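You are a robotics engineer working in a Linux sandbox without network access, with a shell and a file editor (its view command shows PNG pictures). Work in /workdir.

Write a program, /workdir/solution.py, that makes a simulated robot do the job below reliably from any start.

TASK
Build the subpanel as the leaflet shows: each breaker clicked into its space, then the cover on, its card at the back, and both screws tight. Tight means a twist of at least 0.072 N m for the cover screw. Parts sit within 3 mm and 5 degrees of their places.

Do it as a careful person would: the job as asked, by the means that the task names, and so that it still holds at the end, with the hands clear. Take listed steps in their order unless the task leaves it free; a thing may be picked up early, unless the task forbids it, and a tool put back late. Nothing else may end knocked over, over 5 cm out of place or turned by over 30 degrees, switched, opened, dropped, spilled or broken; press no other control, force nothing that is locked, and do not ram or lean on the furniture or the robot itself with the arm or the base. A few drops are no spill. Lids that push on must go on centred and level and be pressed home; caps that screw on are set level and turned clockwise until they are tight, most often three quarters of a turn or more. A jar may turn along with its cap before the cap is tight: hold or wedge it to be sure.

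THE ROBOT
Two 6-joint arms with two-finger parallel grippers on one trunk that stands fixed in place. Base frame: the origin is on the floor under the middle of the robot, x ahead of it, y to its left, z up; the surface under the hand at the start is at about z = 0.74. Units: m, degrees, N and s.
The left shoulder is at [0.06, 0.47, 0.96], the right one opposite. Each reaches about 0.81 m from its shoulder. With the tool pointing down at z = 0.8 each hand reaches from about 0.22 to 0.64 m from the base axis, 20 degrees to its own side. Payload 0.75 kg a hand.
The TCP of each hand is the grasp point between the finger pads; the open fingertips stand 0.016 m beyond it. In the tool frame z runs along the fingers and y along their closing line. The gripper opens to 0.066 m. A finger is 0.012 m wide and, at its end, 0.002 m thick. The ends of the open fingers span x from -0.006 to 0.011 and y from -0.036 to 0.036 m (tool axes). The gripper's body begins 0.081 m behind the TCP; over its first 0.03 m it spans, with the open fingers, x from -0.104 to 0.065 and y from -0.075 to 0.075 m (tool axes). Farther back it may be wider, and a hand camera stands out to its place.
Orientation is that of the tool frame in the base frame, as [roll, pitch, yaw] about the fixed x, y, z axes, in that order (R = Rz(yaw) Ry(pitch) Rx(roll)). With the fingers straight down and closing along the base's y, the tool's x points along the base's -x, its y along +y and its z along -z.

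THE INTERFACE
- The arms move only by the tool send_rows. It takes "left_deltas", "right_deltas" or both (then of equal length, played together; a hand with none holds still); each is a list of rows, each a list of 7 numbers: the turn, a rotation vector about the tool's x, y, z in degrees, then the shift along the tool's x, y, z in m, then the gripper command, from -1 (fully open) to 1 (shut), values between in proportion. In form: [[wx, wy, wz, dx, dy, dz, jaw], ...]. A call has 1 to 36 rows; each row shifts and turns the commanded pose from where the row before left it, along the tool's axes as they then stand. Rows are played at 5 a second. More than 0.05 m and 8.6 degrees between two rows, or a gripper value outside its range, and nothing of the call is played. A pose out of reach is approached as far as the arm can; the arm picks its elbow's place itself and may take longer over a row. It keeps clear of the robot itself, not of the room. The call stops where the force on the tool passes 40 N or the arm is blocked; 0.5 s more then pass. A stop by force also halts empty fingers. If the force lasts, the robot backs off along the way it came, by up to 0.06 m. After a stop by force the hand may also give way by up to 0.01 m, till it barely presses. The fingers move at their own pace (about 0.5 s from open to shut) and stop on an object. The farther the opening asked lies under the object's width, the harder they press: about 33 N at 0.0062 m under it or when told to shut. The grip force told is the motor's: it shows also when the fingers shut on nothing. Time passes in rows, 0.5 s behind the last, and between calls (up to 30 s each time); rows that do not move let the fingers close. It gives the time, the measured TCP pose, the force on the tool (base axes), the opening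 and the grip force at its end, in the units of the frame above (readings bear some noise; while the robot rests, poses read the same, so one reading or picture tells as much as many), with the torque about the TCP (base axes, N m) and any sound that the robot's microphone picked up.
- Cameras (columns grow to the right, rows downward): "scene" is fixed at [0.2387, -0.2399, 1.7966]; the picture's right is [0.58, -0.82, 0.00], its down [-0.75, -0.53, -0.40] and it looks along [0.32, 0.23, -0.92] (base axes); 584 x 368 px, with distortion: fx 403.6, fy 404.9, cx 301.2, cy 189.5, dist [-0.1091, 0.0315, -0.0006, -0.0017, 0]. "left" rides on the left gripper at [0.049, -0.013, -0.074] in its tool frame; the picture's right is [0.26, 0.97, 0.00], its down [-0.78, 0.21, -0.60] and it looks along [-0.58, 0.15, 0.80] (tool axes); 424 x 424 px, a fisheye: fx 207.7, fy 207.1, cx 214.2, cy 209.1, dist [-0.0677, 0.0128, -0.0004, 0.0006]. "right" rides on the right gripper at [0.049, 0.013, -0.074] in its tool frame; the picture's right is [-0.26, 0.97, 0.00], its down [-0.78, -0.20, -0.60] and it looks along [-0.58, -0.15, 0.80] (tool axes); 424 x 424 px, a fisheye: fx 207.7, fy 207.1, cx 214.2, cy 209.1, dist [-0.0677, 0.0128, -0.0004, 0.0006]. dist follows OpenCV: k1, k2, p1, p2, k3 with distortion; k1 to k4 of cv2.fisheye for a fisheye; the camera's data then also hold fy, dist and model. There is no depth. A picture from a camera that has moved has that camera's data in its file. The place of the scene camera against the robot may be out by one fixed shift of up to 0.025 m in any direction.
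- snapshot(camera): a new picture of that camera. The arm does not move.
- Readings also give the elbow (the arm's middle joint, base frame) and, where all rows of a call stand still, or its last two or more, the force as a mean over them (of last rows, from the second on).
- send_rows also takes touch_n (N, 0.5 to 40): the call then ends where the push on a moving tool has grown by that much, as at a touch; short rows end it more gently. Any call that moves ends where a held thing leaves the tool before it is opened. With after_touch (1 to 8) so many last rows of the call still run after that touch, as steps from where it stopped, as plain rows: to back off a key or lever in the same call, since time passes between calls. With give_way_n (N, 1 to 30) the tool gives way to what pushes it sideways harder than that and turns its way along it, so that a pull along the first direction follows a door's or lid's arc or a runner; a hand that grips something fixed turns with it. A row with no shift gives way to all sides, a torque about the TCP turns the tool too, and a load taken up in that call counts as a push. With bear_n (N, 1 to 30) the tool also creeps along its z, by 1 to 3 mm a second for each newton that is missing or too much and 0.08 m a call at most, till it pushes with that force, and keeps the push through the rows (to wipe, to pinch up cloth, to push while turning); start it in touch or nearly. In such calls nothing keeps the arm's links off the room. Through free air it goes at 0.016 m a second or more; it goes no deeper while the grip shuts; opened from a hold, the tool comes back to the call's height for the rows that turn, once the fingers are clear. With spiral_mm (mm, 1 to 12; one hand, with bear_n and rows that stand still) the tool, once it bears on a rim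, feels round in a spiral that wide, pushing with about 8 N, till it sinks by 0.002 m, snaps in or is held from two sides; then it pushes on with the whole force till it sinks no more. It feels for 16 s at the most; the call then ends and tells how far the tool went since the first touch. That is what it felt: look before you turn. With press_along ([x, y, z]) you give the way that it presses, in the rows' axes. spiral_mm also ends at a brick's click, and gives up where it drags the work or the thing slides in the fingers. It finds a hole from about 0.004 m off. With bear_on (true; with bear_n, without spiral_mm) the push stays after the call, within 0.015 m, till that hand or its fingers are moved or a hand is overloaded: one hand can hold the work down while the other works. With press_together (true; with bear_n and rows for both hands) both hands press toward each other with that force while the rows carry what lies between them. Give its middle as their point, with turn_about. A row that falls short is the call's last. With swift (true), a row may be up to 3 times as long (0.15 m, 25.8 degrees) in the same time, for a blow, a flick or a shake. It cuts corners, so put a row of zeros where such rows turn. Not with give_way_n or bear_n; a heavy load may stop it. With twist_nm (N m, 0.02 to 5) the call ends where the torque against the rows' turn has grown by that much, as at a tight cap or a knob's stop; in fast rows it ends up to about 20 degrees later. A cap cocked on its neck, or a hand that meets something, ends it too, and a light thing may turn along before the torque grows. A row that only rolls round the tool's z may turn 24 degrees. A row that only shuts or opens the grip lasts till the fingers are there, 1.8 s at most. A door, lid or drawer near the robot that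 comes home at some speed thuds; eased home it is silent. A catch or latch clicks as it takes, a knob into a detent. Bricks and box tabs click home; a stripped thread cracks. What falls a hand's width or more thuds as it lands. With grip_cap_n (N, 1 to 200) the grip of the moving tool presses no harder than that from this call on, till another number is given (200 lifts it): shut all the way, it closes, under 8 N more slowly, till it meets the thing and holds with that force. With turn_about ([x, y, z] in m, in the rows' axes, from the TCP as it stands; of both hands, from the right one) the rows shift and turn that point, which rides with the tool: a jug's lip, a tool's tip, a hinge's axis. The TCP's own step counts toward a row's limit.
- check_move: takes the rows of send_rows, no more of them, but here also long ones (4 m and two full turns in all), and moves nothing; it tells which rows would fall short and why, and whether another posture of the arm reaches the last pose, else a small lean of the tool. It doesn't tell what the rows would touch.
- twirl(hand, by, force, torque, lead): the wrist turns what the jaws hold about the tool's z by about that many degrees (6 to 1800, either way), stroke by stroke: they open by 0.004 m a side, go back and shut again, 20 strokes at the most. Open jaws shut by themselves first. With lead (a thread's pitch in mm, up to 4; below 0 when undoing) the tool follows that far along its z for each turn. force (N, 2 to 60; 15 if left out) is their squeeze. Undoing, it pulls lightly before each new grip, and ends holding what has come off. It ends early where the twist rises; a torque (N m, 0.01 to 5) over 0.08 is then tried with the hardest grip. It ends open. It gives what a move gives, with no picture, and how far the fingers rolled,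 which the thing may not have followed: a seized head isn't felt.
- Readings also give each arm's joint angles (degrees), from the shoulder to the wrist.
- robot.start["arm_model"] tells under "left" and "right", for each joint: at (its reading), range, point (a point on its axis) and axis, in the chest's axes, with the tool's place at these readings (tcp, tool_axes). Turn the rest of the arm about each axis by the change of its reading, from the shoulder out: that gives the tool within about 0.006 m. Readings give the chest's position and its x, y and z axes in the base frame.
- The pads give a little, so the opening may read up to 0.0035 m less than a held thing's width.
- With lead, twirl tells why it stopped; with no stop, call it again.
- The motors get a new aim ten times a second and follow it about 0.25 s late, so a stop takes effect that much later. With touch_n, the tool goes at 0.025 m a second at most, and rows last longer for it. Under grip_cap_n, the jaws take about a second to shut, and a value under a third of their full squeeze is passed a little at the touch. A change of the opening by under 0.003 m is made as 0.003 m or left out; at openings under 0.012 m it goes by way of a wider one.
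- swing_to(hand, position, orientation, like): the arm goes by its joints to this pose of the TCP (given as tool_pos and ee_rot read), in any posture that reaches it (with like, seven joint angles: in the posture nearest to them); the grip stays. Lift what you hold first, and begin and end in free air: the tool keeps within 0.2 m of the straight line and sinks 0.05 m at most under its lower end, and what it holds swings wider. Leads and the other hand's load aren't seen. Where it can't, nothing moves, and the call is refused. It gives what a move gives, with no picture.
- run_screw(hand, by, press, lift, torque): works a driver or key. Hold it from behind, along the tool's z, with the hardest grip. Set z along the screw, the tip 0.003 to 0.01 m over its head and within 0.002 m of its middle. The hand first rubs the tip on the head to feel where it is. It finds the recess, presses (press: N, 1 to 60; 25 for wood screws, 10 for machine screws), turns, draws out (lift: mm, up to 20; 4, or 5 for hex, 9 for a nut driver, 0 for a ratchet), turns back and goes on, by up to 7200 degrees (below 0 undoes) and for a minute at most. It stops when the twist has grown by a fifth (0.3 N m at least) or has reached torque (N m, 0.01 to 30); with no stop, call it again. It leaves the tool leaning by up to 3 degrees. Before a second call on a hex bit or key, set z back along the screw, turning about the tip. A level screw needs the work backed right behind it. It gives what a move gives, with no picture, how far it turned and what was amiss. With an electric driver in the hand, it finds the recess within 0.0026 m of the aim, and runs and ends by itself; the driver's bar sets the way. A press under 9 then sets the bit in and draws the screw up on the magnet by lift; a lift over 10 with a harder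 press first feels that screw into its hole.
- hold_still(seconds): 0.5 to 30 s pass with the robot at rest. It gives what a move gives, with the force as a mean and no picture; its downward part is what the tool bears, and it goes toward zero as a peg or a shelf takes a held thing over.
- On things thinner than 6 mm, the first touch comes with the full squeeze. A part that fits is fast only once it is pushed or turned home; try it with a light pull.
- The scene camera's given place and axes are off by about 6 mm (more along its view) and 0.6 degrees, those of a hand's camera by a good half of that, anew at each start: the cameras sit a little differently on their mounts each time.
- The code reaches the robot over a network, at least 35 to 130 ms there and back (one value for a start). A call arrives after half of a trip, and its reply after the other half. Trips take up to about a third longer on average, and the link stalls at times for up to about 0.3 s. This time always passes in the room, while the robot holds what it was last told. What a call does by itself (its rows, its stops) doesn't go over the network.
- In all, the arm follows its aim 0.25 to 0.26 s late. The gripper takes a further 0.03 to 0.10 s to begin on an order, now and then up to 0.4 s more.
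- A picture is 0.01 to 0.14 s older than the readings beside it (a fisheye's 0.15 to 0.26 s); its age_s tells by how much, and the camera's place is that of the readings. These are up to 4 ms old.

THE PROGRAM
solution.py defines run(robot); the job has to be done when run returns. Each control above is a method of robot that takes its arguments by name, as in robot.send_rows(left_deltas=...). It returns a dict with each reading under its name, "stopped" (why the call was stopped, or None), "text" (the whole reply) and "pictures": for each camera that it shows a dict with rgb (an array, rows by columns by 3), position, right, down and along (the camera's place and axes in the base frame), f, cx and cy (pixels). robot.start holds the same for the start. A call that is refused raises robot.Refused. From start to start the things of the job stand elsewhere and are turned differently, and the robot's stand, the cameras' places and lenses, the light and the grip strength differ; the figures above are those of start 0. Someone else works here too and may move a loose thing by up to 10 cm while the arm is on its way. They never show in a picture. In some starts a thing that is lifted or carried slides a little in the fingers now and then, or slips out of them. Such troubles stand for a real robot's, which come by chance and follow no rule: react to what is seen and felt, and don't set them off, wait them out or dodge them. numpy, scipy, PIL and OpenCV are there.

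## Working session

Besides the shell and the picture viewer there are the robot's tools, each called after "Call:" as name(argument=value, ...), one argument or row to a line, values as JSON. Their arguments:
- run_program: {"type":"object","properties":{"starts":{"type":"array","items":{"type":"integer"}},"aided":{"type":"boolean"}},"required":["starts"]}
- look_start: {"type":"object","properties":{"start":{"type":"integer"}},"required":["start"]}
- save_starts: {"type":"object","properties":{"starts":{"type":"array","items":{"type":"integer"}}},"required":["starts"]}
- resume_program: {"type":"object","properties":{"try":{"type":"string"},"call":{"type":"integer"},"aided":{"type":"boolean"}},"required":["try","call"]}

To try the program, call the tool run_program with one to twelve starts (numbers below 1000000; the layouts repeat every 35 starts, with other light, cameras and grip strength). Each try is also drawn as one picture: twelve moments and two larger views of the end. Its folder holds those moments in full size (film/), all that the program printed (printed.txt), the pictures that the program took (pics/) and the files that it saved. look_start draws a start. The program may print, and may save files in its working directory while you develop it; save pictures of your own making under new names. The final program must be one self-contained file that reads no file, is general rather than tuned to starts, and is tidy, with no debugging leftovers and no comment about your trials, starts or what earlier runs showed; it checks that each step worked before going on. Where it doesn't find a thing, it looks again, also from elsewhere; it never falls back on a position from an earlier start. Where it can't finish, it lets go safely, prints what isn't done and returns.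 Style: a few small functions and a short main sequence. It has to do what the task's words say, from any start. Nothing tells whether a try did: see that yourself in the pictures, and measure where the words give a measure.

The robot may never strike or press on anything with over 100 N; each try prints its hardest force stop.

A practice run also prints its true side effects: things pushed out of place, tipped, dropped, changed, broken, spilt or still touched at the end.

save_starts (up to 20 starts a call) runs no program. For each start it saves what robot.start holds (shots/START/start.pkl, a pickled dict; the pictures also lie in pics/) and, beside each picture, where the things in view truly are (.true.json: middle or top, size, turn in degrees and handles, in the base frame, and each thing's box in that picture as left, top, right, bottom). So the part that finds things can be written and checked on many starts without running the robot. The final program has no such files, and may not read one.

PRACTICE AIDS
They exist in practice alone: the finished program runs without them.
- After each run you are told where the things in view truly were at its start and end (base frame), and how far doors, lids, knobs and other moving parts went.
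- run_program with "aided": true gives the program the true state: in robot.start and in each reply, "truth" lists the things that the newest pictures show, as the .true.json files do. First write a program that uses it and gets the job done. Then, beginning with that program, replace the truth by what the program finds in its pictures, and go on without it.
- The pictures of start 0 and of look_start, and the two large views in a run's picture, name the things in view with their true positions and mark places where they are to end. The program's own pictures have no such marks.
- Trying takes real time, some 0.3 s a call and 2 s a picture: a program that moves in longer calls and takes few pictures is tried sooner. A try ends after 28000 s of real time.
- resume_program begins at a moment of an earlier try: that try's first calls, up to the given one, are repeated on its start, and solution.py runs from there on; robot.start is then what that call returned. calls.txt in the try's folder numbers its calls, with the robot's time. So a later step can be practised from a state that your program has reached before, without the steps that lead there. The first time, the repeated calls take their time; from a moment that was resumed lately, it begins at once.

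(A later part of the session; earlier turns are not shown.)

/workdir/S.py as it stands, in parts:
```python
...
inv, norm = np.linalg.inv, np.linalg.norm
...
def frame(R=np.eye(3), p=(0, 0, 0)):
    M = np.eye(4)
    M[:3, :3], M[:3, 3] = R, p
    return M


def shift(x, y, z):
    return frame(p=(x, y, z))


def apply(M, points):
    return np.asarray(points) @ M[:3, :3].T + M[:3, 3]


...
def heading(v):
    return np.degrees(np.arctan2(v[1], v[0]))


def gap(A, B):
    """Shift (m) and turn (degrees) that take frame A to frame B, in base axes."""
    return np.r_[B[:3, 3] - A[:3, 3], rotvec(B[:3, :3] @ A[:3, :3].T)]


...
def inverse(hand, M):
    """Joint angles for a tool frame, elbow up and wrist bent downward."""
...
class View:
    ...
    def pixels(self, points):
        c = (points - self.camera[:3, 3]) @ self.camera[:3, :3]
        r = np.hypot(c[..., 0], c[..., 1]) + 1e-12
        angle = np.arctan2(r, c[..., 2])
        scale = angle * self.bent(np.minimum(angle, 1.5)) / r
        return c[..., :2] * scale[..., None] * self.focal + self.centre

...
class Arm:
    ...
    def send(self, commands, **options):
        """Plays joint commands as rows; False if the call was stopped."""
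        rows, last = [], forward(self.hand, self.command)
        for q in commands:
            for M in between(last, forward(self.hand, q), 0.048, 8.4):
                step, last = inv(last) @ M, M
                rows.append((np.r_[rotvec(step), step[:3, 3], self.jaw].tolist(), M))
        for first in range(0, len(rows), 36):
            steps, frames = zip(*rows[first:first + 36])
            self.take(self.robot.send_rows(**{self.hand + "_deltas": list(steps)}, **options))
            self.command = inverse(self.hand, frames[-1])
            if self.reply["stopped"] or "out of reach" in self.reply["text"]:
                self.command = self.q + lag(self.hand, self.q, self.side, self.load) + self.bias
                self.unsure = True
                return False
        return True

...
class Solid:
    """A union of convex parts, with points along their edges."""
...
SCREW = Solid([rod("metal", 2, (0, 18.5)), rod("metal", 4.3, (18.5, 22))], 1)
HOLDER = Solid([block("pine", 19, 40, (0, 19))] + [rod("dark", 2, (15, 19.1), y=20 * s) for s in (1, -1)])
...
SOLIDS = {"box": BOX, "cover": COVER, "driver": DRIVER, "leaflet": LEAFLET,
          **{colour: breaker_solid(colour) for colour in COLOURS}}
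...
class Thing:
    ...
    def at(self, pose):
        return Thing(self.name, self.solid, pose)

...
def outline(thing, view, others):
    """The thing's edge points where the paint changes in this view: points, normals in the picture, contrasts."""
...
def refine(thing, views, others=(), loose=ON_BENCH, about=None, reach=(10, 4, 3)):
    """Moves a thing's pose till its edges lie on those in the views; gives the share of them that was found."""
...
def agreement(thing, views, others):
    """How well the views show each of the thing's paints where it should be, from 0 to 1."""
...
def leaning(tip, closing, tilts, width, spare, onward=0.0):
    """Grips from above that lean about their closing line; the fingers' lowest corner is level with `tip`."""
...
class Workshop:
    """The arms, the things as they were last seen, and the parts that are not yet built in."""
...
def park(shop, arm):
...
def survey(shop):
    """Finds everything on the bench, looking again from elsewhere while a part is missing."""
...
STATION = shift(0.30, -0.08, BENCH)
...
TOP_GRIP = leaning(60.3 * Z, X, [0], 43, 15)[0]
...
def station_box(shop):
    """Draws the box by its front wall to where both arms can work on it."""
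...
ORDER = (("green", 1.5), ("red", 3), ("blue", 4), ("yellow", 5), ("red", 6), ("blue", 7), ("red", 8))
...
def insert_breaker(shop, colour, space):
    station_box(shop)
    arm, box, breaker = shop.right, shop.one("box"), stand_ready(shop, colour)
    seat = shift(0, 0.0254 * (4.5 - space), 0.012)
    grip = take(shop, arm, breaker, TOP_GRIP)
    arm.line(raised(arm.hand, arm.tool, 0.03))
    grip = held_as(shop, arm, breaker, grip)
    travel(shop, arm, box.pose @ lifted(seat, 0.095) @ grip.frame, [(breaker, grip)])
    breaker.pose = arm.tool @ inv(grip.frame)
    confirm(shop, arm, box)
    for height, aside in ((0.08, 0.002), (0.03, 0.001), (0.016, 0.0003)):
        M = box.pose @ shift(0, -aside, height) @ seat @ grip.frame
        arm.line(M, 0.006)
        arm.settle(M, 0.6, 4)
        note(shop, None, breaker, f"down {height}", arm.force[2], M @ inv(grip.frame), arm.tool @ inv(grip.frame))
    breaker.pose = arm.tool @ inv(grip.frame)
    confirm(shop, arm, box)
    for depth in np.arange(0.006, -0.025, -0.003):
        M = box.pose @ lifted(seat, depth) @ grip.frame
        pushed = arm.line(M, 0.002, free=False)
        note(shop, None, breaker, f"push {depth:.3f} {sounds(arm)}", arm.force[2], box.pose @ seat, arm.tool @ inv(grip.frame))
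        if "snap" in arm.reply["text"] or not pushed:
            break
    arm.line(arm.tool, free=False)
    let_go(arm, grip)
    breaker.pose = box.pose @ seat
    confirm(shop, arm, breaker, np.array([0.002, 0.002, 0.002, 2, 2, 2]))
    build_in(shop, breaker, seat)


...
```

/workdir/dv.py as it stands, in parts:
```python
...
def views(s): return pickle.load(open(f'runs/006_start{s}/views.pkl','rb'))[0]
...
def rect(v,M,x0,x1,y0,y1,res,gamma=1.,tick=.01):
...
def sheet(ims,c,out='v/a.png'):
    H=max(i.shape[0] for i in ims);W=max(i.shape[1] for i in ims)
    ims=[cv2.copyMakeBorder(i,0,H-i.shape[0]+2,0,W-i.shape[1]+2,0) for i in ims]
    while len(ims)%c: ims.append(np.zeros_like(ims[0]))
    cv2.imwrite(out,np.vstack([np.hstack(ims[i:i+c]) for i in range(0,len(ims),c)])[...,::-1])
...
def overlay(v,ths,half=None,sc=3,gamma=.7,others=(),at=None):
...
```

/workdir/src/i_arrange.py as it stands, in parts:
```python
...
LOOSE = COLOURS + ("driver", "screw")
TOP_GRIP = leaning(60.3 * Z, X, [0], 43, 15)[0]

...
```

```bash
cd /workdir && cat t_plan.py layouts.py top.py dv.py ex.py sv.py zv.py gt.py sd.py build.py
```

```text
"""planner dry run on found layouts"""
import S,sys,time,pickle
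from gt import *
from top import top
class FA(Arm):
    def __init__(s,h,m,e): s.hand,s.mount,s.error=h,m,e
def dry(s):
    V,m,err,T=data(s);shop=Workshop.__new__(Workshop);shop.arms=shop.right,shop.left=[FA(h,m[h],err[h]) for h in('right','left')]
    shop.things=gt(s,'found');shop.middle=shop.one('box').middle[1];out=[];ims=[top(shop.things,200,str(s))]
    def take(shop,arm,t,g): return g
    def put(shop,arm,t,g,p):
        out.append(f"{arm.hand[0].upper()}:{t.name[:3]}{'/' if p.pose[2,2]>.9 else '_'}{round(g.width*1e3)}@{np.degrees(np.arccos(np.clip(-g.frame[2,2],-1,1))):.0f}");t.pose=p.pose
    def drag(shop,arm,t,g,goal): out.append(f"{arm.hand[0].upper()}:DRAG@{np.degrees(np.arccos(-g.frame[2,2])):.0f}");t.pose=goal
    S.take,S.put,S.drag=take,put,drag;t0=time.time()
    try:
        station_box(shop);ims.append(top(shop.things,200))
        for c,sp in ORDER: b=stand_ready(shop,c);shop.things.remove(b);out.append('+')
    except Setback as e: out.append('FAIL '+str(e))
    print(s,f'{time.time()-t0:.0f}s',*out,flush=True);return ims
if __name__=='__main__':
    ims=[]
    for s in map(int,sys.argv[2:]): ims+=dry(s)
    sheet(ims,6,sys.argv[1])
"""true layouts as Things, for offline planner tests"""
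from dv import *
import json,glob
class FakeArm:
    def __init__(s,h,err=None): s.hand=h;s.error=np.zeros(12) if err is None else err
    def joints_for(s,M): return inverse(s.hand,M)-s.error[:6]
def layout(s):
    T={}
    for f in glob.glob(f'shots/{s}/pics/*.true.json'):
        for t in json.load(open(f))['things']: T[(t['name'],tuple(t['centre']))]=t
    th=[]
    for t in T.values():
        c=np.array(t['centre']);n=t['name']
        if 'breaker' in n:
            col='green' if 'double' in n else 'red'
            th.append(Thing(col,breaker_solid(col),lying(c[0],c[1],t['yaw']+180,-1,t['size'][0]) if t['tilt']>45 else frame(rot(Z,t['yaw']+90),[c[0],c[1],.74])))
        elif n=='panel cover': th.append(Thing('cover',COVER,frame(rot(Z,t['yaw']+90),[c[0],c[1],.74])))
        elif 'box' in n: th.append(Thing('box',BOX,frame(rot(Z,t['yaw']+90),[c[0],c[1],.74])))
        elif 'driver' in n: th.append(Thing('driver',DRIVER,frame(rot(Z,t['yaw']+180)@rot(Y,90),c)))
        elif 'holder' in n: th.append(Thing('holder',HOLDER,frame(rot(Z,t['yaw']+90),[c[0],c[1],.74])))
    return th
from layouts import *
COL={'green':(0,160,0),'red':(200,60,60),'blue':(60,60,220),'yellow':(200,170,0),'cover':(150,150,170),'box':(90,90,90),'driver':(255,130,0),'holder':(170,120,60),'screw':(0,0,0)}
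def top(th,sc=250,title=''):
    im=np.full((int(.72*sc),int(1.3*sc),3),240,np.uint8)
    px=lambda p:np.stack([(.6-p[...,1])*sc,(.88-p[...,0])*sc],-1)
    for h in HANDS:
        for r in(.55,.7): cv2.circle(im,tuple(px(SHOULDER[h]).round().astype(int).tolist()),int(r*sc),(200,220,200),1)
    for t in th:
        h=cv2.convexHull((px(apply(t.pose,t.solid.corners))*8).round().astype(np.int32));cv2.fillConvexPoly(im,h,COL.get(t.name,(0,0,0)),cv2.LINE_AA,3)
        if t.name in('green','red','blue','yellow','cover'):
            p=apply(t.pose,[0,0,.075] if t.name!='cover' else [-.05,0,.03]);cv2.circle(im,tuple(px(p).round().astype(int).tolist()),2,(0,0,0),-1)
    cv2.putText(im,title,(2,12),0,.45,(0,0,0));return im
if __name__=='__main__':
    sheet([top(layout(s),220,str(s)) for s in range(35)],5)
    A={}
    for s in range(35):
        for t in layout(s): A.setdefault(t.name,[]).append(t.middle)
    for k,v in A.items(): print(k,len(v),np.min(v,0),np.max(v,0))
import pickle
from S import *
np.set_printoptions(precision=4,suppress=True,linewidth=170)
def views(s): return pickle.load(open(f'runs/006_start{s}/views.pkl','rb'))[0]
def zoom(v,pts,half,sc,segs=(),gamma=1.):
    c=np.round(v.pixels(np.asarray(pts,float).reshape(-1,3)).mean(0)).astype(int)
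    im=cv2.warpAffine(v.rgb,np.array([[sc,0,(half-c[0])*sc],[0,sc,(half-c[1])*sc]],float),(2*half*sc,2*half*sc),flags=cv2.INTER_CUBIC)
    im=(255*(im/255.)**gamma).astype(np.uint8)
    for a,b in segs:
        uv=(v.pixels(np.linspace(a,b,12))-c+half)*sc
        cv2.polylines(im,[np.round(uv*16).astype(np.int32)],False,(0,255,0),1,cv2.LINE_AA,4)
    return im
def rect(v,M,x0,x1,y0,y1,res,gamma=1.,tick=.01):
    x,y=np.meshgrid(np.arange(x0,x1,res),np.arange(y1,y0,-res))
    im=sample(v.rgb,v.pixels(apply(M,np.stack([x,y,0*x],-1))),cv2.INTER_CUBIC)
    im=(255*(im/255.)**gamma).astype(np.uint8)
    if tick:
      for a in np.arange(np.ceil(x0/tick)*tick,x1,tick):
        for b in np.arange(np.ceil(y0/tick)*tick,y1,tick):
            cv2.circle(im,(round((a-x0)/res),round((y1-b)/res)),2 if abs(a)<1e-6 or abs(b)<1e-6 else 1,(0,255,0),-1)
    return im
def sheet(ims,c,out='v/a.png'):
    H=max(i.shape[0] for i in ims);W=max(i.shape[1] for i in ims)
    ims=[cv2.copyMakeBorder(i,0,H-i.shape[0]+2,0,W-i.shape[1]+2,0) for i in ims]
    while len(ims)%c: ims.append(np.zeros_like(ims[0]))
    cv2.imwrite(out,np.vstack([np.hstack(ims[i:i+c]) for i in range(0,len(ims),c)])[...,::-1])
def fmask(v,grow=4):
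    m=np.zeros(v.rgb.shape[:2],np.uint8)
    for s in(1,-1):
        w=v.opening/2
        P=np.array([[.003+a*hw,s*(w+t*b),z] for z,hw,t in((.0165,.006,.002),(-.05,.03,.024),(-.075,.03,.024)) for a in(1,-1) for b in(0,1)])
        Q=np.concatenate([np.linspace(a,b,6) for a in P for b in P])
        cv2.fillConvexPoly(m,cv2.convexHull(v.pixels(apply(v.tool,Q)).round().astype(np.int32)),1)
    m=cv2.dilate(m,np.ones((2*grow+1,)*2));y,x=np.mgrid[:424,:424]
    return (m==0)&(np.hypot(x-v.centre[0],y-v.centre[1])<205)
def ortho(Vs,M,x0,x1,y0,y1,res,gamma=1.,tick=.01,med=False):
    x,y=np.meshgrid(np.arange(x0,x1,res),np.arange(y1,y0,-res));P=apply(M,np.stack([x,y,0*x],-1));I=[];W=[]
    for v in Vs:
        uv=v.pixels(P);I.append(sample(v.rgb,uv,cv2.INTER_CUBIC).astype(np.float32));W.append(sample(fmask(v).astype(np.float32),uv)/norm(P-v.camera[:3,3],axis=-1)**3)
    I=np.array(I);W=np.array(W)[...,None];im=(I*W).sum(0)/(W.sum(0)+1e-6)
    im=(255*np.clip(im/255.,0,1)**gamma).astype(np.uint8)
    if tick:
      for a in np.arange(np.ceil(x0/tick)*tick,x1,tick):
        for b in np.arange(np.ceil(y0/tick)*tick,y1,tick):
            cv2.circle(im,(round((a-x0)/res),round((y1-b)/res)),1 if abs(a)<1e-6 or abs(b)<1e-6 else 0,(0,255,0),-1)
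    return im
def overlay(v,ths,half=None,sc=3,gamma=.7,others=(),at=None):
    t=ths[0];c=np.round(v.pixels(t.middle if at is None else np.array(at))).astype(int)
    if half is None: half=int(207*t.solid.radius/norm(t.middle-v.camera[:3,3])*1.1)+6;sc=max(1,round(150/half))
    im=cv2.warpAffine(v.rgb,np.array([[sc,0,(half-c[0])*sc],[0,sc,(half-c[1])*sc]],float),(2*half*sc,2*half*sc),flags=cv2.INTER_CUBIC)
    im=(255*(im/255.)**gamma).astype(np.uint8)
    for t in ths:
        P,n,_=outline(t,v,[o for o in list(ths)+list(others) if o is not t])
        for u in (v.pixels(P)-c+half)*sc: cv2.circle(im,tuple(np.round(u).astype(int).tolist()),1 if sc>1 else 0,(0,255,0) ,-1)
    return im
def lying(x,y,yaw,side,w):
    # yaw: heading of the breaker's top
    return frame(rot(Z,yaw+90*side)@rot(X,90*side),[x,y,BENCH+w/2])@shift(0,0,-.04)
"""experiment helpers"""
from S import *
import pickle
LOG=open('log.txt','w')
def log(*a): print(*a,file=LOG,flush=True)
np.set_printoptions(precision=4,suppress=True,linewidth=170)
V=[]
def arms(robot,s=0):
    L,R=Arm(robot,'left'),Arm(robot,'right')
    V0,m,err=pickle.load(open(f'/workdir/runs/006_start{s}/views.pkl','rb'))
    L.error,R.error=err['left'],err['right'];L.mount,R.mount=m['left'],m['right']
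    return L,R
def go(a,M):
    q1=a.joints_for(M);n=int(abs(q1-a.q).max()/4)+1
    assert stretch(a.hand,M)<.603,stretch(a.hand,M)
    a.follow(np.linspace(a.q,q1,n+1)[1:])
def look(a,tag=''):
    v=a.look();v.tag=tag;V.append(v);pickle.dump(V,open('views.pkl','wb'));return v
def truth(robot,names,cam='scene'):
    for t in robot.snapshot(camera=cam).get('truth',[]):
        if any(n in t['name'] for n in names): log('  truth',t['name'],t['centre'],t['yaw'],t['tilt'])
def closeup(a,p,dist,le,si,ro,tag,zmin=.86):
    M=pointing(a.hand,p,le,si,ro);C=M@a.mount
    d=unit(C[:3,2]-.5*C[:3,1]);M[:3,3]+=np.array(p)-d*dist-C[:3,3]
    q=inverse(a.hand,M)
    if stretch(a.hand,M)>.6 or M[2,3]<zmin or not 10<q[4]<120 or abs(q[5])>168: log('skip',tag,le,si,ro,stretch(a.hand,M),M[2,3],q);return
    go(a,shift(0,0,.02)@M if stretch(a.hand,shift(0,0,.02)@M)<.6 else M);a.line(M);look(a,tag)
TIP=shift(.003,0,.0165)
up=lambda M,h:shift(0,0,h)@M
def lying(x,y,yaw,side,w): return frame(rot(Z,yaw+90*side)@rot(X,90*side),[x,y,BENCH+w/2])@shift(0,0,-.04)
def nose(tilt,flip,tip):
    return frame(rot(X,tilt)@rot(Z,90*flip)@DOWN,tip)@inv(TIP)
MM=np.array([1000,1000,1000,1,1,1])
def tell(a,M=None,tag=''):
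    r=a.reply;t=r['text'];ex=[l for l in t.split('\n') if not l.startswith(('left_','right_','chest','t:','left joints','right joints'))]
    log(tag,'t',r['t'],None if M is None else (gap(M,a.tool)*MM).round(1),'F',a.force,'w',a.opening,r['stopped'] or '',ex or '')
def inhand(a,th,G,others,tag):
    v=look(a,tag);th.pose=v.tool@inv(G);p0=th.pose;f=refine(th,[v],others,IN_HAND,v.tool@TIP)
    log(tag,'inhand',round(f,2),(gap(inv(v.tool)@p0,inv(v.tool)@th.pose)*MM).round(1));v.things=[th.at(th.pose)]+[o.at(o.pose) for o in others]
    return inv(th.pose)@v.tool,v
def seen(a,th,others,tag,**k):
    v=look(a,tag);p0=th.pose;f=refine(th,[v],others,**k);log(tag,'seen',th.name,round(f,2),(gap(p0,th.pose)*MM).round(1));v.things=[th.at(th.pose)]+[o.at(o.pose) for o in others]
def save(): pickle.dump(V,open('views.pkl','wb'))
def tab_grips(along,across):
    return [pinch((-49.6,0,14.5),a,t,42,18) for t in either_way(along) for a in (90,270)]+[pinch((-49.6,0,14.5),a,t,10.6,20) for t in either_way(across) for a in (0,180)]
def travel(a,M,load,things): a.follow(route(a,M,load,things))
def take(a,th,grip,others,tag,loose=ON_BENCH,sink=0):
    a.grip(grip.opening);travel(a,backed(th.pose@grip.frame,.04),[],others);seen(a,th,others,tag,loose=loose)
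    M=backed(th.pose@grip.frame,.015);a.line(M);a.settle(M);seen(a,th,others,tag,loose=loose)
    M=up(th.pose@grip.frame,-sink);a.line(M,free=not sink)
    if not sink: a.settle(M)
    tell(a,M,tag+' at');look(a,tag+' at');a.grip(0);tell(a,M,tag+' shut')
def resumed(robot):
    robot.start.setdefault('pictures',{})
    for h in HANDS:
        if h not in robot.start['pictures']: robot.start['pictures'][h]=robot.snapshot(camera=h)['pictures'][h]
    L,R=arms(robot);L.sync();R.sync();return L,R
def lying_screw(x,y,head): return frame(rot(Z,head)@rot(Y,82),[x,y,BENCH+.0044])@shift(0,0,-.0202)
def resumed(robot,jl=-1,jr=-1,load=0):
    robot.start.setdefault('pictures',{})
    for h in HANDS:
        if h not in robot.start['pictures']: robot.start['pictures'][h]=robot.snapshot(camera=h)['pictures'][h]
    L,R=arms(robot);L.jaw,R.jaw,L.load=jl,jr,load;L.sync();R.sync();return L,R
def bear(a,n,rows=6,**k):
    a.take(a.robot.send_rows(**{a.hand+'_deltas':[[0]*6+[a.jaw]]*rows},bear_n=n,press_along=(-a.tool[2,:3]).tolist(),**k))
def screw_grip(a,flip):
    s,c=np.sin(np.radians(a)),np.cos(np.radians(a));z,back=np.array([s,0,-c]),np.array([c,0,s])
    return Grip(frame(np.array([np.cross(flip*Y,z),flip*Y,z]).T,(20.2*Z+3.2*z-3.2*back)/1000)@inv(TIP),.009,.022)
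from dv import *
import sys
V=pickle.load(open(f'runs/{sys.argv[1]}/views.pkl','rb'))
sel=[v for v in V if any(k in v.tag for k in sys.argv[3:])] if len(sys.argv)>3 else V
ims=[]
for v in sel:
    im=v.rgb.copy()
    for t in getattr(v,'things',[])[:1]:
        P,n,_=outline(t,v,v.things[1:])
        for u in v.pixels(P): cv2.circle(im,tuple(np.round(u).astype(int).tolist()),0,(0,255,0),-1)
    cv2.putText(im,v.tag,(3,14),0,.5,(255,255,0));ims.append(im)
sheet(ims,int(sys.argv[2]))
"""zoomed views round the fingertips: zv.py RUN cols half scale tags..."""
from dv import *
import sys
V=pickle.load(open(f'runs/{sys.argv[1]}/views.pkl','rb'));half,sc=int(sys.argv[3]),int(sys.argv[4]);ims=[]
for v in V:
    if len(sys.argv)>5 and not any(v.tag.startswith(k) for k in sys.argv[5:]): continue
    th=getattr(v,'things',None);at=th[0].middle if th and th[0].solid.radius<.07 else apply(v.tool,[.003,0,.02])
    im=overlay(v,th[:1],half,sc,.7,th[1:],at) if th else zoom(v,at,half,sc,gamma=.7)
    cv2.putText(im,v.tag,(3,14),0,.5,(255,255,0));ims.append(im)
sheet(ims,int(sys.argv[2]))
"""ground-truth Things for the survey data"""
from sd import *
def from_truth(t):
    c=np.array(t['centre']);n=t['name'];up=frame(rot(Z,t['yaw']+90),[c[0],c[1],.74])
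    if 'breaker' in n:
        col='green' if 'double' in n else 'red'
        return Thing(col,breaker_solid(col),lying(c[0],c[1],t['yaw']+180,-1,t['size'][0]) if t['tilt']>45 else up)
    if n=='panel cover': return Thing('cover',COVER,up)
    if n=='subpanel box': return Thing('box',BOX,up)
    if 'driver' in n: return Thing('driver',DRIVER,frame(rot(Z,t['yaw']+180)@rot(Y,90),c))
    if 'holder' in n: return Thing('holder',HOLDER,up)
    if n=='cover screw':
        if t['tilt']<30: return Thing('screw',SCREW,shift(c[0],c[1],c[2]-.011))
        return Thing('screw',SCREW,frame(rot(Z,t['yaw'])@rot(Y,82),[c[0],c[1],.743])@shift(0,0,-.011))
ALL={**SOLIDS,'screw':SCREW,'holder':HOLDER}
def gt(s,k='gt'): return [Thing(t.name,ALL[t.name],t.pose) for t in pickle.load(open(f'v/{k}{s}.pkl','rb'))]
if __name__=='__main__':
  for s in map(int,sys.argv[1:]):
    V,m,err,T=data(s);U={}
    for t in T: U[t['name'],tuple(np.round(t['centre'],2))]=t
    th=[]
    for t in map(from_truth,U.values()):
        if t and all(norm(t.middle-o.middle)>.005 for o in th): th.append(t)
    out=[]
    for t in th:
        W=sorted(V,key=lambda v:norm(v.camera[:3,3]-t.middle))[:10]
        P0=t.pose
        if t.name=='red':
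            refine(t,W,th,reach=(6,3));c=[]
            for v in W:
                P=apply(t.pose,np.random.uniform([-.016,-.008,.072],[-.004,.008,.081],(60,3)));r=unit(P-v.camera[:3,3]);d,p,o=trace(v,r,[t]+[x for x in th if x is not t])
                c.append(sample(v.tones,v.pixels(P))[(p==PAINT['red'])&(o==0)])
            c=np.median(np.vstack(c),0);t.name=min(('red','blue','yellow'),key=lambda k:norm((TONES[PAINT[k]]-c)[1:]*[1,2]));t.solid=breaker_solid(t.name)
        p=t.middle
        if t.name!='screw': f=refine(t,W,th,reach=(4,3));out.append(f'{t.name} {f:.2f}')
    print(s,sum(t.name=='screw' for t in th),*sorted(out),sep='|');pickle.dump(th,open(f'v/gt{s}.pkl','wb'))
"""survey data: calibrated views with truth"""
from dv import *
import glob,sys,time,os
def mean_frame(F): return frame(Rotation.from_matrix([f[:3,:3] for f in F]).mean().as_matrix(),np.mean([f[:3,3] for f in F],0))
def make(s):
    D,T,sc=pickle.load(open(sorted(glob.glob(f'runs/*_start{s}/survey.pkl'))[-1],'rb'))
    ms={h:[inv(r)@camera_frame(p) for hh,p,r,o in D if hh==h] for h in HANDS};m={h:mean_frame(ms[h]) for h in HANDS}
    V=[View(p,h,inverse(h,camera_frame(p)@inv(m[h])),o) for h,p,r,o in D];err={h:np.zeros(12) for h in HANDS}
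    t=time.time();sup=calibrate(V,m,err)
    print(s,round(time.time()-t),sup.min(),sup.mean().round(),(np.std([gap(m['right'],f) for f in ms['right']],0)*[1e3,1e3,1e3,1,1,1]).round(2),*[(err[h]*np.r_[[1]*6,[1e3]*3,[1]*3]).round(1) for h in HANDS],flush=True)
    pickle.dump((V,m,err,T),open(f'v/sv{s}.pkl','wb'))
def data(s): return pickle.load(open(f'v/sv{s}.pkl','rb'))
if __name__=='__main__':
    for s in sys.argv[1:]: make(int(s))
import glob,sys
src=''.join(open(f).read() for f in sorted(glob.glob('/workdir/src/*.py')))
open('/workdir/S.py','w').write(src)
```

```bash
cd /workdir && export OMP_NUM_THREADS=1 && rm -f v/a.png && python3 top.py
```

```text
cover 35 [0.609  0.196  0.7558] [0.741  0.424  0.7558]
green 35 [ 0.5545 -0.3713  0.765 ] [ 0.6945 -0.1704  0.7805]
red 210 [ 0.2758 -0.5742  0.7525] [0.604  0.4267 0.7805]
driver 34 [ 0.385 -0.179  0.755] [0.479 0.057 0.755]
box 31 [ 0.57   -0.15    0.7771] [0.62   0.05   0.7771]
holder 10 [ 0.6    -0.43    0.7495] [ 0.6    -0.28    0.7495]
```

View /workdir/v/a.png

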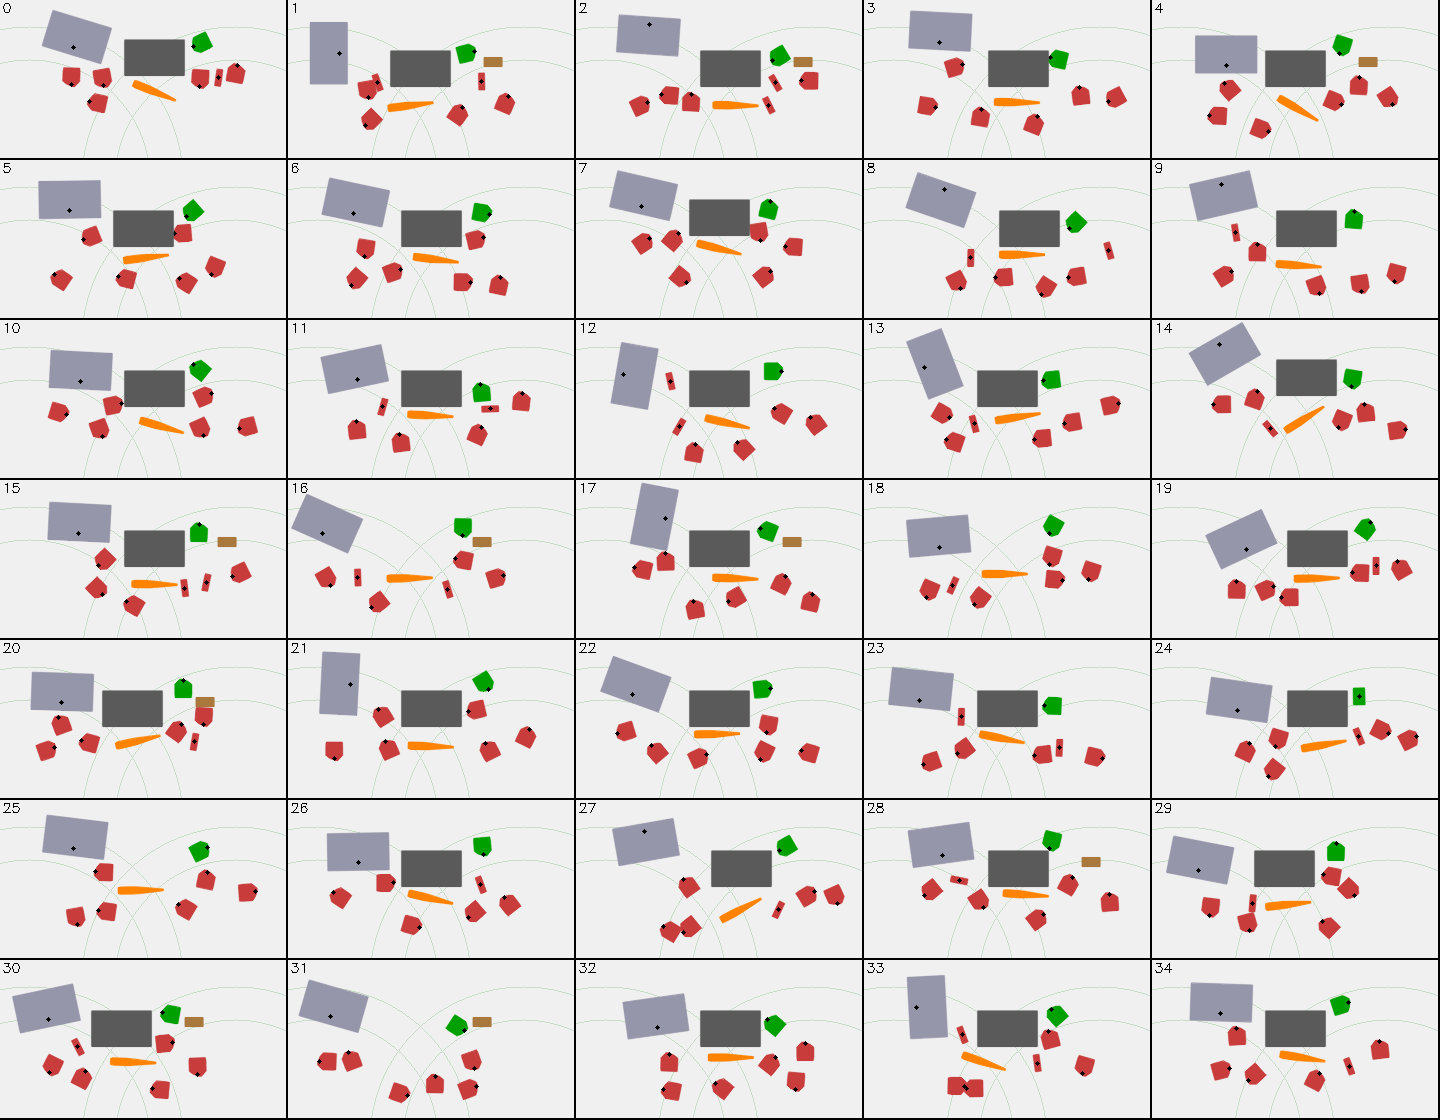

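```bash
cd /workdir && head -30 runs/025_start0/calls.txt; ls runs/025_start0 runs/027_start12; cat survey_only.py; ls runs | tail -30 | tr '\n' ' '
```

```text
1 0.9 s swing_to
2 1.7 s swing_to
3 5.8 s send_rows
4 11.1 s send_rows
5 13.9 s send_rows
6 14.0 s snapshot
7 15.7 s send_rows
8 16.9 s send_rows
9 20.6 s send_rows
10 20.7 s snapshot
11 25.5 s send_rows
12 29.2 s send_rows
13 30.9 s send_rows
14 34.9 s send_rows
15 36.1 s send_rows
16 40.8 s send_rows
17 43.2 s send_rows
18 43.3 s snapshot
19 45.2 s send_rows
20 46.4 s send_rows
21 46.5 s snapshot
22 49.0 s send_rows
23 49.1 s snapshot
24 51.8 s send_rows
25 51.9 s snapshot
26 54.8 s send_rows
27 54.9 s snapshot
28 57.7 s send_rows
29 57.9 s snapshot
30 60.3 s send_rows
runs/025_start0:
calls.txt
film
film.png
log.txt
pics
printed.txt
solution.py

runs/027_start12:
calls.txt
film
film.png
log.txt
pics
printed.txt
solution.py
survey.pkl
import sys; sys.path.insert(0,'/workdir')
from ex import *
SURVEY = ((-8, 0.36, 0.96, -10, 15, 0), (15, 0.32, 0.98, -15, -20, 45), (52, 0.42, 0.97, -10, 0, 85),
          (55, 0.55, 0.93, 15, 20, 115), (36, 0.65, 0.92, 35, 0, 160), (5, 0.65, 0.92, 35, 0, 160),
          (12, 0.50, 0.94, 5, -25, 70), (25, 0.52, 0.92, -5, 0, 0), (52, 0.52, 0.96, -5, -10, -20),
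          (35, 0.40, 0.95, 10, 25, -70), (0, 0.50, 0.94, 15, -20, -105), (18, 0.65, 0.92, 35, 0, -160))
def park(a): a.follow(route(a,pointing(a.hand,SHOULDER[a.hand]*[1,1.1,0]+[.26,0,1.02],0),[],[]))
def run(robot):
    A={h:Arm(robot,h) for h in HANDS};D=[];T={}
    for a in A.values(): a.sync();park(a)
    for h,s in(('right',1),('left',-1)):
        a=A[h]
        for az,r,z,le,si,ro in SURVEY:
            p=SHOULDER[h]*[1,1,0]+r*rot(Z,s*az)[:,0]+z*Z;M=pointing(h,p,le,s*si,s*ro)
            ok=a.follow(route(a,M,[],[]));a.rest();rep=robot.snapshot(camera=h)
            if not ok: print('stop',h,az,a.reply['stopped'])
            for t in rep.get('truth',[]): T[t['name'],tuple(t['centre'])]=t
            D.append((h,rep['pictures'][h],read_pose(a.reply,h),a.opening))
        park(a)
    pickle.dump((D,list(T.values()),robot.snapshot(camera='scene')['pictures']['scene']),open('survey.pkl','wb'))
020_start0 021_start0 022_start0 023_start0 024_start0 025_start0 026_start0 026_start1 026_start10 026_start11 026_start2 026_start3 026_start4 026_start5 026_start6 026_start7 026_start8 026_start9 027_start12 027_start13 027_start14 027_start15 027_start16 027_start17 027_start18 027_start19 027_start20 027_start21 027_start22 027_start23 
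```

```bash
cd /workdir && cat > dev.py <<'EOF'
"""dev harness: logging, checkpoints, resume"""
import S,pickle,os,time,traceback,copy
from S import *
np.set_printoptions(precision=4,suppress=True,linewidth=200)
MM=np.array([1000,1000,1000,1,1,1])
class Counting:
    def __init__(s,r): s._r=r;s.n=0;s.start=r.start;s.Refused=r.Refused;s.t=0;s.truth=[]
    def __getattr__(s,k):
        f=getattr(s._r,k)
        def g(**a):
            s.n+=1;r=f(**a);s.t=r.get('t',s.t)
            if k=='snapshot': s.truth=r.get('truth',[])
            elif r.get('stopped') or 'heard' in r['text'] or 'out of reach' in r['text']:
                log('   !!',k,r.get('stopped') or '',*[l[:150] for l in r['text'].split('\n') if 'heard' in l or 'out of reach' in l])
            return r
        return g
R=None;LOG=None;VS=None;NV=0
def log(*a): print(f'[{R.n} {R.t:.0f}s]',*a,file=LOG,flush=True)
def g1(A,B): return (gap(A,B)*MM).round(1)
def note(shop,view,thing,tag,value='',before=None,pose=None):
    global NV
    pose=thing.pose if pose is None and thing is not None else pose;ex=[]
    if view is not None:
        v=copy.copy(view);v.__dict__.pop('tones',0);v.__dict__.pop('clear',0)
        v.tag=f'{NV} {tag} {thing.name if thing else ""}';v.things=([thing.at(thing.pose)] if thing else [])+[o.at(o.pose) for o in shop.things if o is not thing];v.truth=R.truth
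        v.things=[(t.name,t.pose,None if t.solid in S.SOLIDS.values() or t.name in('screw','holder') else t.solid.parts) for t in v.things]
        pickle.dump(v,VS);VS.flush();ex.append(f'v{NV}');NV+=1
        if thing is not None and R.truth:
            t=min(R.truth,key=lambda t:norm(t['centre']-thing.middle));ex.append(f"truth {t['name']} {((t['centre']-thing.middle)*1e3).round(1)} tilt {t['tilt']}")
    log(tag,thing.name if thing else '',np.round(value,4) if not isinstance(value,str) else value,'' if before is None else g1(before,pose),*ex)
def checkpoint(shop,tag):
    for a in shop.arms: a.robot=None
    pickle.dump((R.n,shop),open(f'cp_{tag}.pkl','wb'));log('CHECKPOINT',tag)
    for a in shop.arms: a.robot=R
def restore(path):
    n,shop=pickle.load(open(f'/workdir/runs/{path}.pkl','rb'))
    for a in shop.arms: a.robot=R
    for t in shop.things+shop.kit:
        for s in list(S.SOLIDS.values())+[S.SCREW,S.HOLDER]:
            if len(s.parts)==len(t.solid.parts) and [p for p,_ in s.parts]==[p for p,_ in t.solid.parts]: t.solid=s
    return shop
def begin(robot):
    global R,LOG,VS
    R=Counting(robot);LOG=open('log.txt','w');VS=open('views.pk','wb');S.note=note;S.checkpoint=checkpoint;S.log=log
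    return R
def guarded(f):
    def run(robot):
        try: f(begin(robot))
        except Exception as e: log(traceback.format_exc());print('EXC',repr(e)[:200])
        print('calls',R.n,'t',round(R.t),'cpu',round(time.process_time()))
    return run
EOF
cat > src/z_dev.py <<'EOF'


# ---- development only
def note(*a): pass
def log(*a): pass
def checkpoint(*a): pass
EOF
cat > vw.py <<'EOF'
"""vw.py RUN cols half scale sel...   (sel: view numbers, a-b ranges or words; half 0 = whole picture)"""
from dv import *
import sys,glob
ALL={**SOLIDS,'screw':SCREW,'holder':HOLDER}
def load(run):
    f=open(glob.glob(f'runs/{run}*/views.pk')[0] if '_' not in run else f'runs/{run}/views.pk','rb');V=[];C={}
    while True:
        try: v=pickle.load(f)
        except EOFError: return V
        v.things=[Thing(n,ALL[n] if parts is None else C.get(len(parts)) or C.setdefault(len(parts),Solid(parts,4)),p) for n,p,parts in v.things];V.append(v)
def chosen(V,sel):
    ok=lambda i,v,k:(int(k.split('-')[0])<=i<=int(k.split('-')[-1])) if k[0].isdigit() else k in v.tag
    return [v for i,v in enumerate(V) if not sel or any(ok(i,v,k) for k in sel)]
def show(v,half,sc):
    th=v.things
    if half: im=overlay(v,th[:1],half,sc,.7,th[1:],th[0].middle if th[0].solid.radius<.12 else apply(v.tool,[.003,0,.04]))
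    else:
        im=cv2.resize((255*(v.rgb/255.)**.8).astype(np.uint8),None,fx=sc,fy=sc)
        for u in v.pixels(outline(th[0],v,th[1:])[0]): cv2.circle(im,tuple(np.round((u+.5)*sc-.5).astype(int).tolist()),0,(0,255,0),-1)
    cv2.putText(im,v.tag,(3,14),0,.45,(255,255,0));return im
if __name__=='__main__':
    sheet([show(v,int(sys.argv[3]),eval(sys.argv[4])) for v in chosen(load(sys.argv[1]),sys.argv[5:])],int(sys.argv[2]))
EOF
sed -i 's/f"push {depth:.3f} {sounds(arm)}"/f"push {depth:.3f}"/' src/j_breakers.py
cat > solution.py <<'EOF'
import sys; sys.path.insert(0,'/workdir')
from dev import *
KIT=("box","cover","leaflet","driver")+tuple(c for c,_ in ORDER)
@guarded
def run(robot):
    shop=Workshop(robot,KIT)
    survey(shop);log([t.name for t in shop.things]);checkpoint(shop,'survey')
    station_box(shop);checkpoint(shop,'station')
    for c,s in ORDER: insert_breaker(shop,c,s);checkpoint(shop,f'b{s}')
    park(shop,shop.right)
EOF
python3 build.py; python3 -c "
from S import *
print(TOP_GRIP)
for f in (0,1):
  g=leaning(60.3*Z,X,[0],43,15)[f]
  for y in(.09,-.09): print(inverse('right',STATION@shift(0,y,.012)@g.frame))
"
```

```text
Grip(frame=array([[ 0.    ,  1.    ,  0.    ,  0.    ],
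       [ 1.    ,  0.    ,  0.    , -0.003 ],
       [ 0.    ,  0.    , -1.    ,  0.0768],
       [ 0.    ,  0.    ,  0.    ,  1.    ]]), width=0.043, opening=0.058)
[ 63.29098988  44.45308446  65.825985     0.          69.72093053
 153.29098988]
[ 51.05898772  19.0885956  111.59035077   0.          49.32105363
 141.05898772]
[ 63.57747534  45.63037215  63.58826913   0.          70.78135873
 -26.42252466]
[ 51.61798729  19.76642673 110.4496591    0.          49.78391417
 -38.38201271]
```

```bash
cd /workdir && sed -i 's/^TOP_GRIP = leaning(60.3 \* Z, X, \[0\], 43, 15)\[0\]/TOP_GRIP = leaning(60.3 * Z, X, [0], 43, 15)[1]/' src/i_arrange.py && python3 build.py && export OMP_NUM_THREADS=1 && python3 t_plan.py v/a.png 0 1 2 4
```

```text
0 0s R:dri_31@90 R:DRAG@25 R:gre_58@90 R:gre/43@55 + + R:blu/43@55 + L:yel/43@55 + R:red/43@75 + L:blu/43@55 + L:red/43@55 +
1 1s R:blu/43@65 L:dri_31@90 L:DRAG@25 R:gre_58@90 R:gre/43@55 + + + L:yel/43@55 + R:red/43@55 + L:blu_43@90 L:blu/43@55 + L:red/43@35 +
2 0s L:red_43@90 R:dri_31@90 R:DRAG@25 R:gre/43@55 + + + L:yel/43@55 + R:red/43@55 + L:blu/43@55 + L:red_43@90 L:red/43@55 +
4 0s R:blu/43@55 R:red/43@55 R:dri_31@90 R:DRAG@25 R:gre/43@55 + + + L:yel/43@55 + R:red/43@55 + L:blu/43@55 + R:red/43@65 +
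```

Call:
run_program(
  starts=[0,1],
  aided=true,
)

```text
start 0: the program ran to its end; ended at 213 s after 99 calls; force stops 0; side effects: none; picture: runs/028_start0/film.png
truly, at the start (base frame, m): panel cover middle [0.714, 0.253, 0.756], turned -107.0 degrees; double breaker middle [0.686, -0.311, 0.765], turned -64.0 degrees; single breaker middle [0.526, 0.136, 0.752], turned 10.0 degrees; single breaker middle [0.524, -0.308, 0.752], turned -4.0 degrees; single breaker middle [0.415, 0.16, 0.752], turned -102.0 degrees; single breaker middle [0.529, -0.392, 0.782], turned -98.0 degrees; single breaker middle [0.532, 0.278, 0.752], turned -2.0 degrees; single breaker middle [0.549, -0.47, 0.752], turned 169.0 degrees; panel screwdriver middle [0.465, -0.1, 0.755], turned -112.0 degrees; subpanel box middle [0.62, -0.1, 0.777], turned -90.0 degrees
truly, at the end (base frame, m): panel cover middle [0.714, 0.253, 0.756], turned -107.0 degrees; double breaker middle [0.686, -0.311, 0.765], turned -64.0 degrees; single breaker middle [0.526, 0.136, 0.752], turned 10.0 degrees; single breaker middle [0.524, -0.308, 0.752], turned -4.0 degrees; single breaker middle [0.415, 0.16, 0.752], turned -102.0 degrees; single breaker middle [0.529, -0.392, 0.782], turned -98.0 degrees; single breaker middle [0.532, 0.278, 0.752], turned -2.0 degrees; single breaker middle [0.549, -0.47, 0.752], turned 169.0 degrees; panel screwdriver middle [0.266, -0.576, 0.755], turned -155.0 degrees; cover screw holder middle [0.65, -0.43, 0.749], turned -90.0 degrees
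EXC Setback('the driver is not where it was')
calls 99 t 213 cpu 30

start 1: the program ran to its end; ended at 213 s after 99 calls; force stops 0; side effects: none; picture: runs/028_start1/film.png
truly, at the start (base frame, m): panel cover middle [0.64, 0.417, 0.756], turned 0.0 degrees; double breaker middle [0.64, -0.21, 0.765], turned 104.0 degrees; single breaker middle [0.507, 0.195, 0.782], turned -70.0 degrees; single breaker middle [0.363, -0.173, 0.752], turned 145.0 degrees; single breaker middle [0.472, 0.241, 0.752], turned 10.0 degrees; single breaker middle [0.512, -0.278, 0.782], turned -89.0 degrees; single breaker middle [0.336, 0.227, 0.752], turned -45.0 degrees; single breaker middle [0.413, -0.386, 0.752], turned 157.0 degrees; panel screwdriver middle [0.403, 0.045, 0.755], turned -83.0 degrees; subpanel box middle [0.57, 0.0, 0.777], turned -90.0 degrees; cover screw holder middle [0.6, -0.33, 0.749], turned -90.0 degrees
truly, at the end (base frame, m): panel cover middle [0.64, 0.417, 0.756], turned 0.0 degrees; double breaker middle [0.64, -0.21, 0.765], turned 104.0 degrees; single breaker middle [0.507, 0.195, 0.782], turned -70.0 degrees; single breaker middle [0.302, -0.296, 0.782], turned 60.0 degrees; single breaker middle [0.472, 0.241, 0.752], turned 10.0 degrees; single breaker middle [0.512, -0.278, 0.782], turned -89.0 degrees; single breaker middle [0.336, 0.227, 0.752], turned -45.0 degrees; single breaker middle [0.413, -0.386, 0.752], turned 157.0 degrees; cover screw middle [0.706, -0.347, 0.743], turned 107.0 degrees; cover screw middle [0.5, -0.323, 0.743], turned -129.0 degrees; cover screw holder middle [0.6, -0.33, 0.749], turned -90.0 degrees; panel screwdriver middle [0.403, 0.045, 0.755], turned -83.0 degrees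; subpanel box middle [0.57, 0.0, 0.777], turned -90.0 degrees
EXC Setback('the blue is not where it was')
calls 99 t 213 cpu 28
```

```bash
cd /workdir && cat runs/028_start0/log.txt runs/028_start1/log.txt | grep -v '^  '; rm -f v/a.png; python3 vw.py 028_start0 3 0 1; cp v/a.png v/b.png;  python3 vw.py 028_start1 3 0 1; python3 -c "
import cv2,numpy as np
cv2.imwrite('v/a.png',np.vstack([cv2.imread('v/b.png'),cv2.imread('v/a.png')]))"
```

```text
[81 141s] ['box', 'cover', 'leaflet', 'blue', 'green', 'red', 'blue', 'red', 'yellow', 'red', 'driver', 'holder', 'screw', 'screw']
[81 141s] CHECKPOINT survey
[86 188s] confirm driver 0.3327 [ 0.4  0.8 -0.7  0.  -0.   0.1] v0 truth panel screwdriver [-1.2 -4.3  6.2] tilt 0
[90 194s] taken driver 0.0313 [0.2 0.9 2.4 0.4 0.2 0.1]
[93 202s] held driver 0.3113 [ -1.3   1.   -4.2   6.  -11.2  -2.4] v1 truth panel screwdriver [-4.1 -4.9 12.1] tilt 1
[99 213s] confirm driver 0.2951 [ 0.7 -4.  -1.4 -0.   0.1  2.2] v2 truth panel screwdriver [-4.7 -2.   1.5] tilt 0
[99 213s] Traceback (most recent call last):
S.Setback: the driver is not where it was

[81 142s] ['box', 'cover', 'leaflet', 'green', 'blue', 'blue', 'red', 'yellow', 'red', 'red', 'driver', 'holder', 'screw', 'screw']
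[81 142s] CHECKPOINT survey
[87 190s] confirm blue 0.7203 [-0.5  0.7 -0.8 -0.1 -0.2 -0.3] v0 truth single breaker [0.3 2.6 0.1] tilt 90
[90 195s] taken blue 0.0432 [ 0.7 -0.1  0.5  0.   0.1  0.1]
[93 204s] held blue 0.2619 [ 0.2  1.  -0.8  1.1 -0.1 -0.1] v1 truth single breaker [1.1 3.  2.5] tilt 1
[99 213s] confirm blue 0.2572 [ 1.2  1.2  0.3  0.  -0.   0.3] v2 truth single breaker [0.8 2.8 1.2] tilt 0
[99 213s] Traceback (most recent call last):
S.Setback: the blue is not where it was
```

View /workdir/v/a.png

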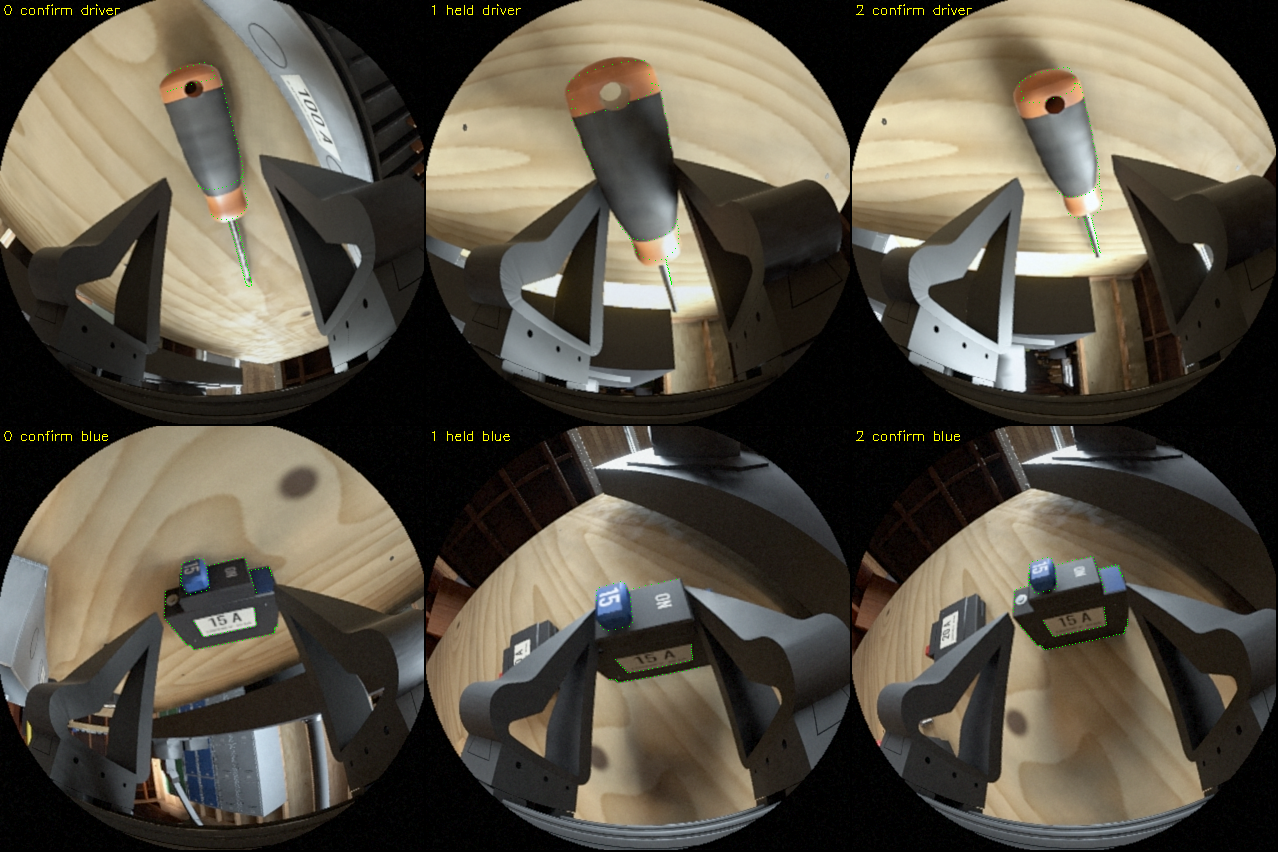

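```bash
cd /workdir && export OMP_NUM_THREADS=1 && cat > t_conf.py <<'EOF'
from vw import *
rng=np.random.default_rng(0)
for run in sys.argv[1:]:
  for v in load(run):
    if 'confirm' not in v.tag: continue
    t=v.things[0];o=v.things[1:];c=t.at(t.pose)
    f=refine(c,[v],o,SEEN_BEFORE,reach=(16,6,3));a=agreement(c,[v],o);out=[]
    for d in(.008,.015,.025,.04,.07):
        an=rng.uniform(0,6.3);c=t.at(shift(d*np.cos(an),d*np.sin(an),0)@t.pose)
        ff=refine(c,[v],o,SEEN_BEFORE,reach=(16,6,3));out.append(f'{norm(c.middle-t.middle)*1e3:3.0f}:{ff:.2f}/{agreement(c,[v],o):.2f}')
    print(f'{v.tag:22}{f:.2f}/{a:.2f} |',*out)
EOF
python3 t_conf.py 028_start0 028_start1; rm v/a.png; python3 - <<'EOF'
from vw import *
V=load('028_start0');v=V[0];t=v.things[0]
M=frame(rot(Z,heading(t.pose[:3,2])),t.pose[:3,3])
sheet([rect(v,M,-.11,.11,-.025,.025,.0002) for v in V[:1]],1)
EOF
```

```text
0 confirm driver      0.46/0.74 |   3:0.43/0.74   3:0.40/0.69  22:0.05/0.16  34:0.06/0.05  68:0.18/0.05
2 confirm driver      0.46/0.66 |   1:0.46/0.66   7:0.35/0.56  26:0.07/0.03  41:0.12/0.15  69:0.01/0.02
0 confirm blue        0.86/0.84 |   0:0.86/0.84   0:0.86/0.84   0:0.85/0.84  36:0.11/0.22  72:0.07/0.01
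2 confirm blue        0.78/0.33 |   0:0.78/0.33  15:0.23/0.08  33:0.18/0.04  42:0.09/0.24  58:0.16/0.01
```

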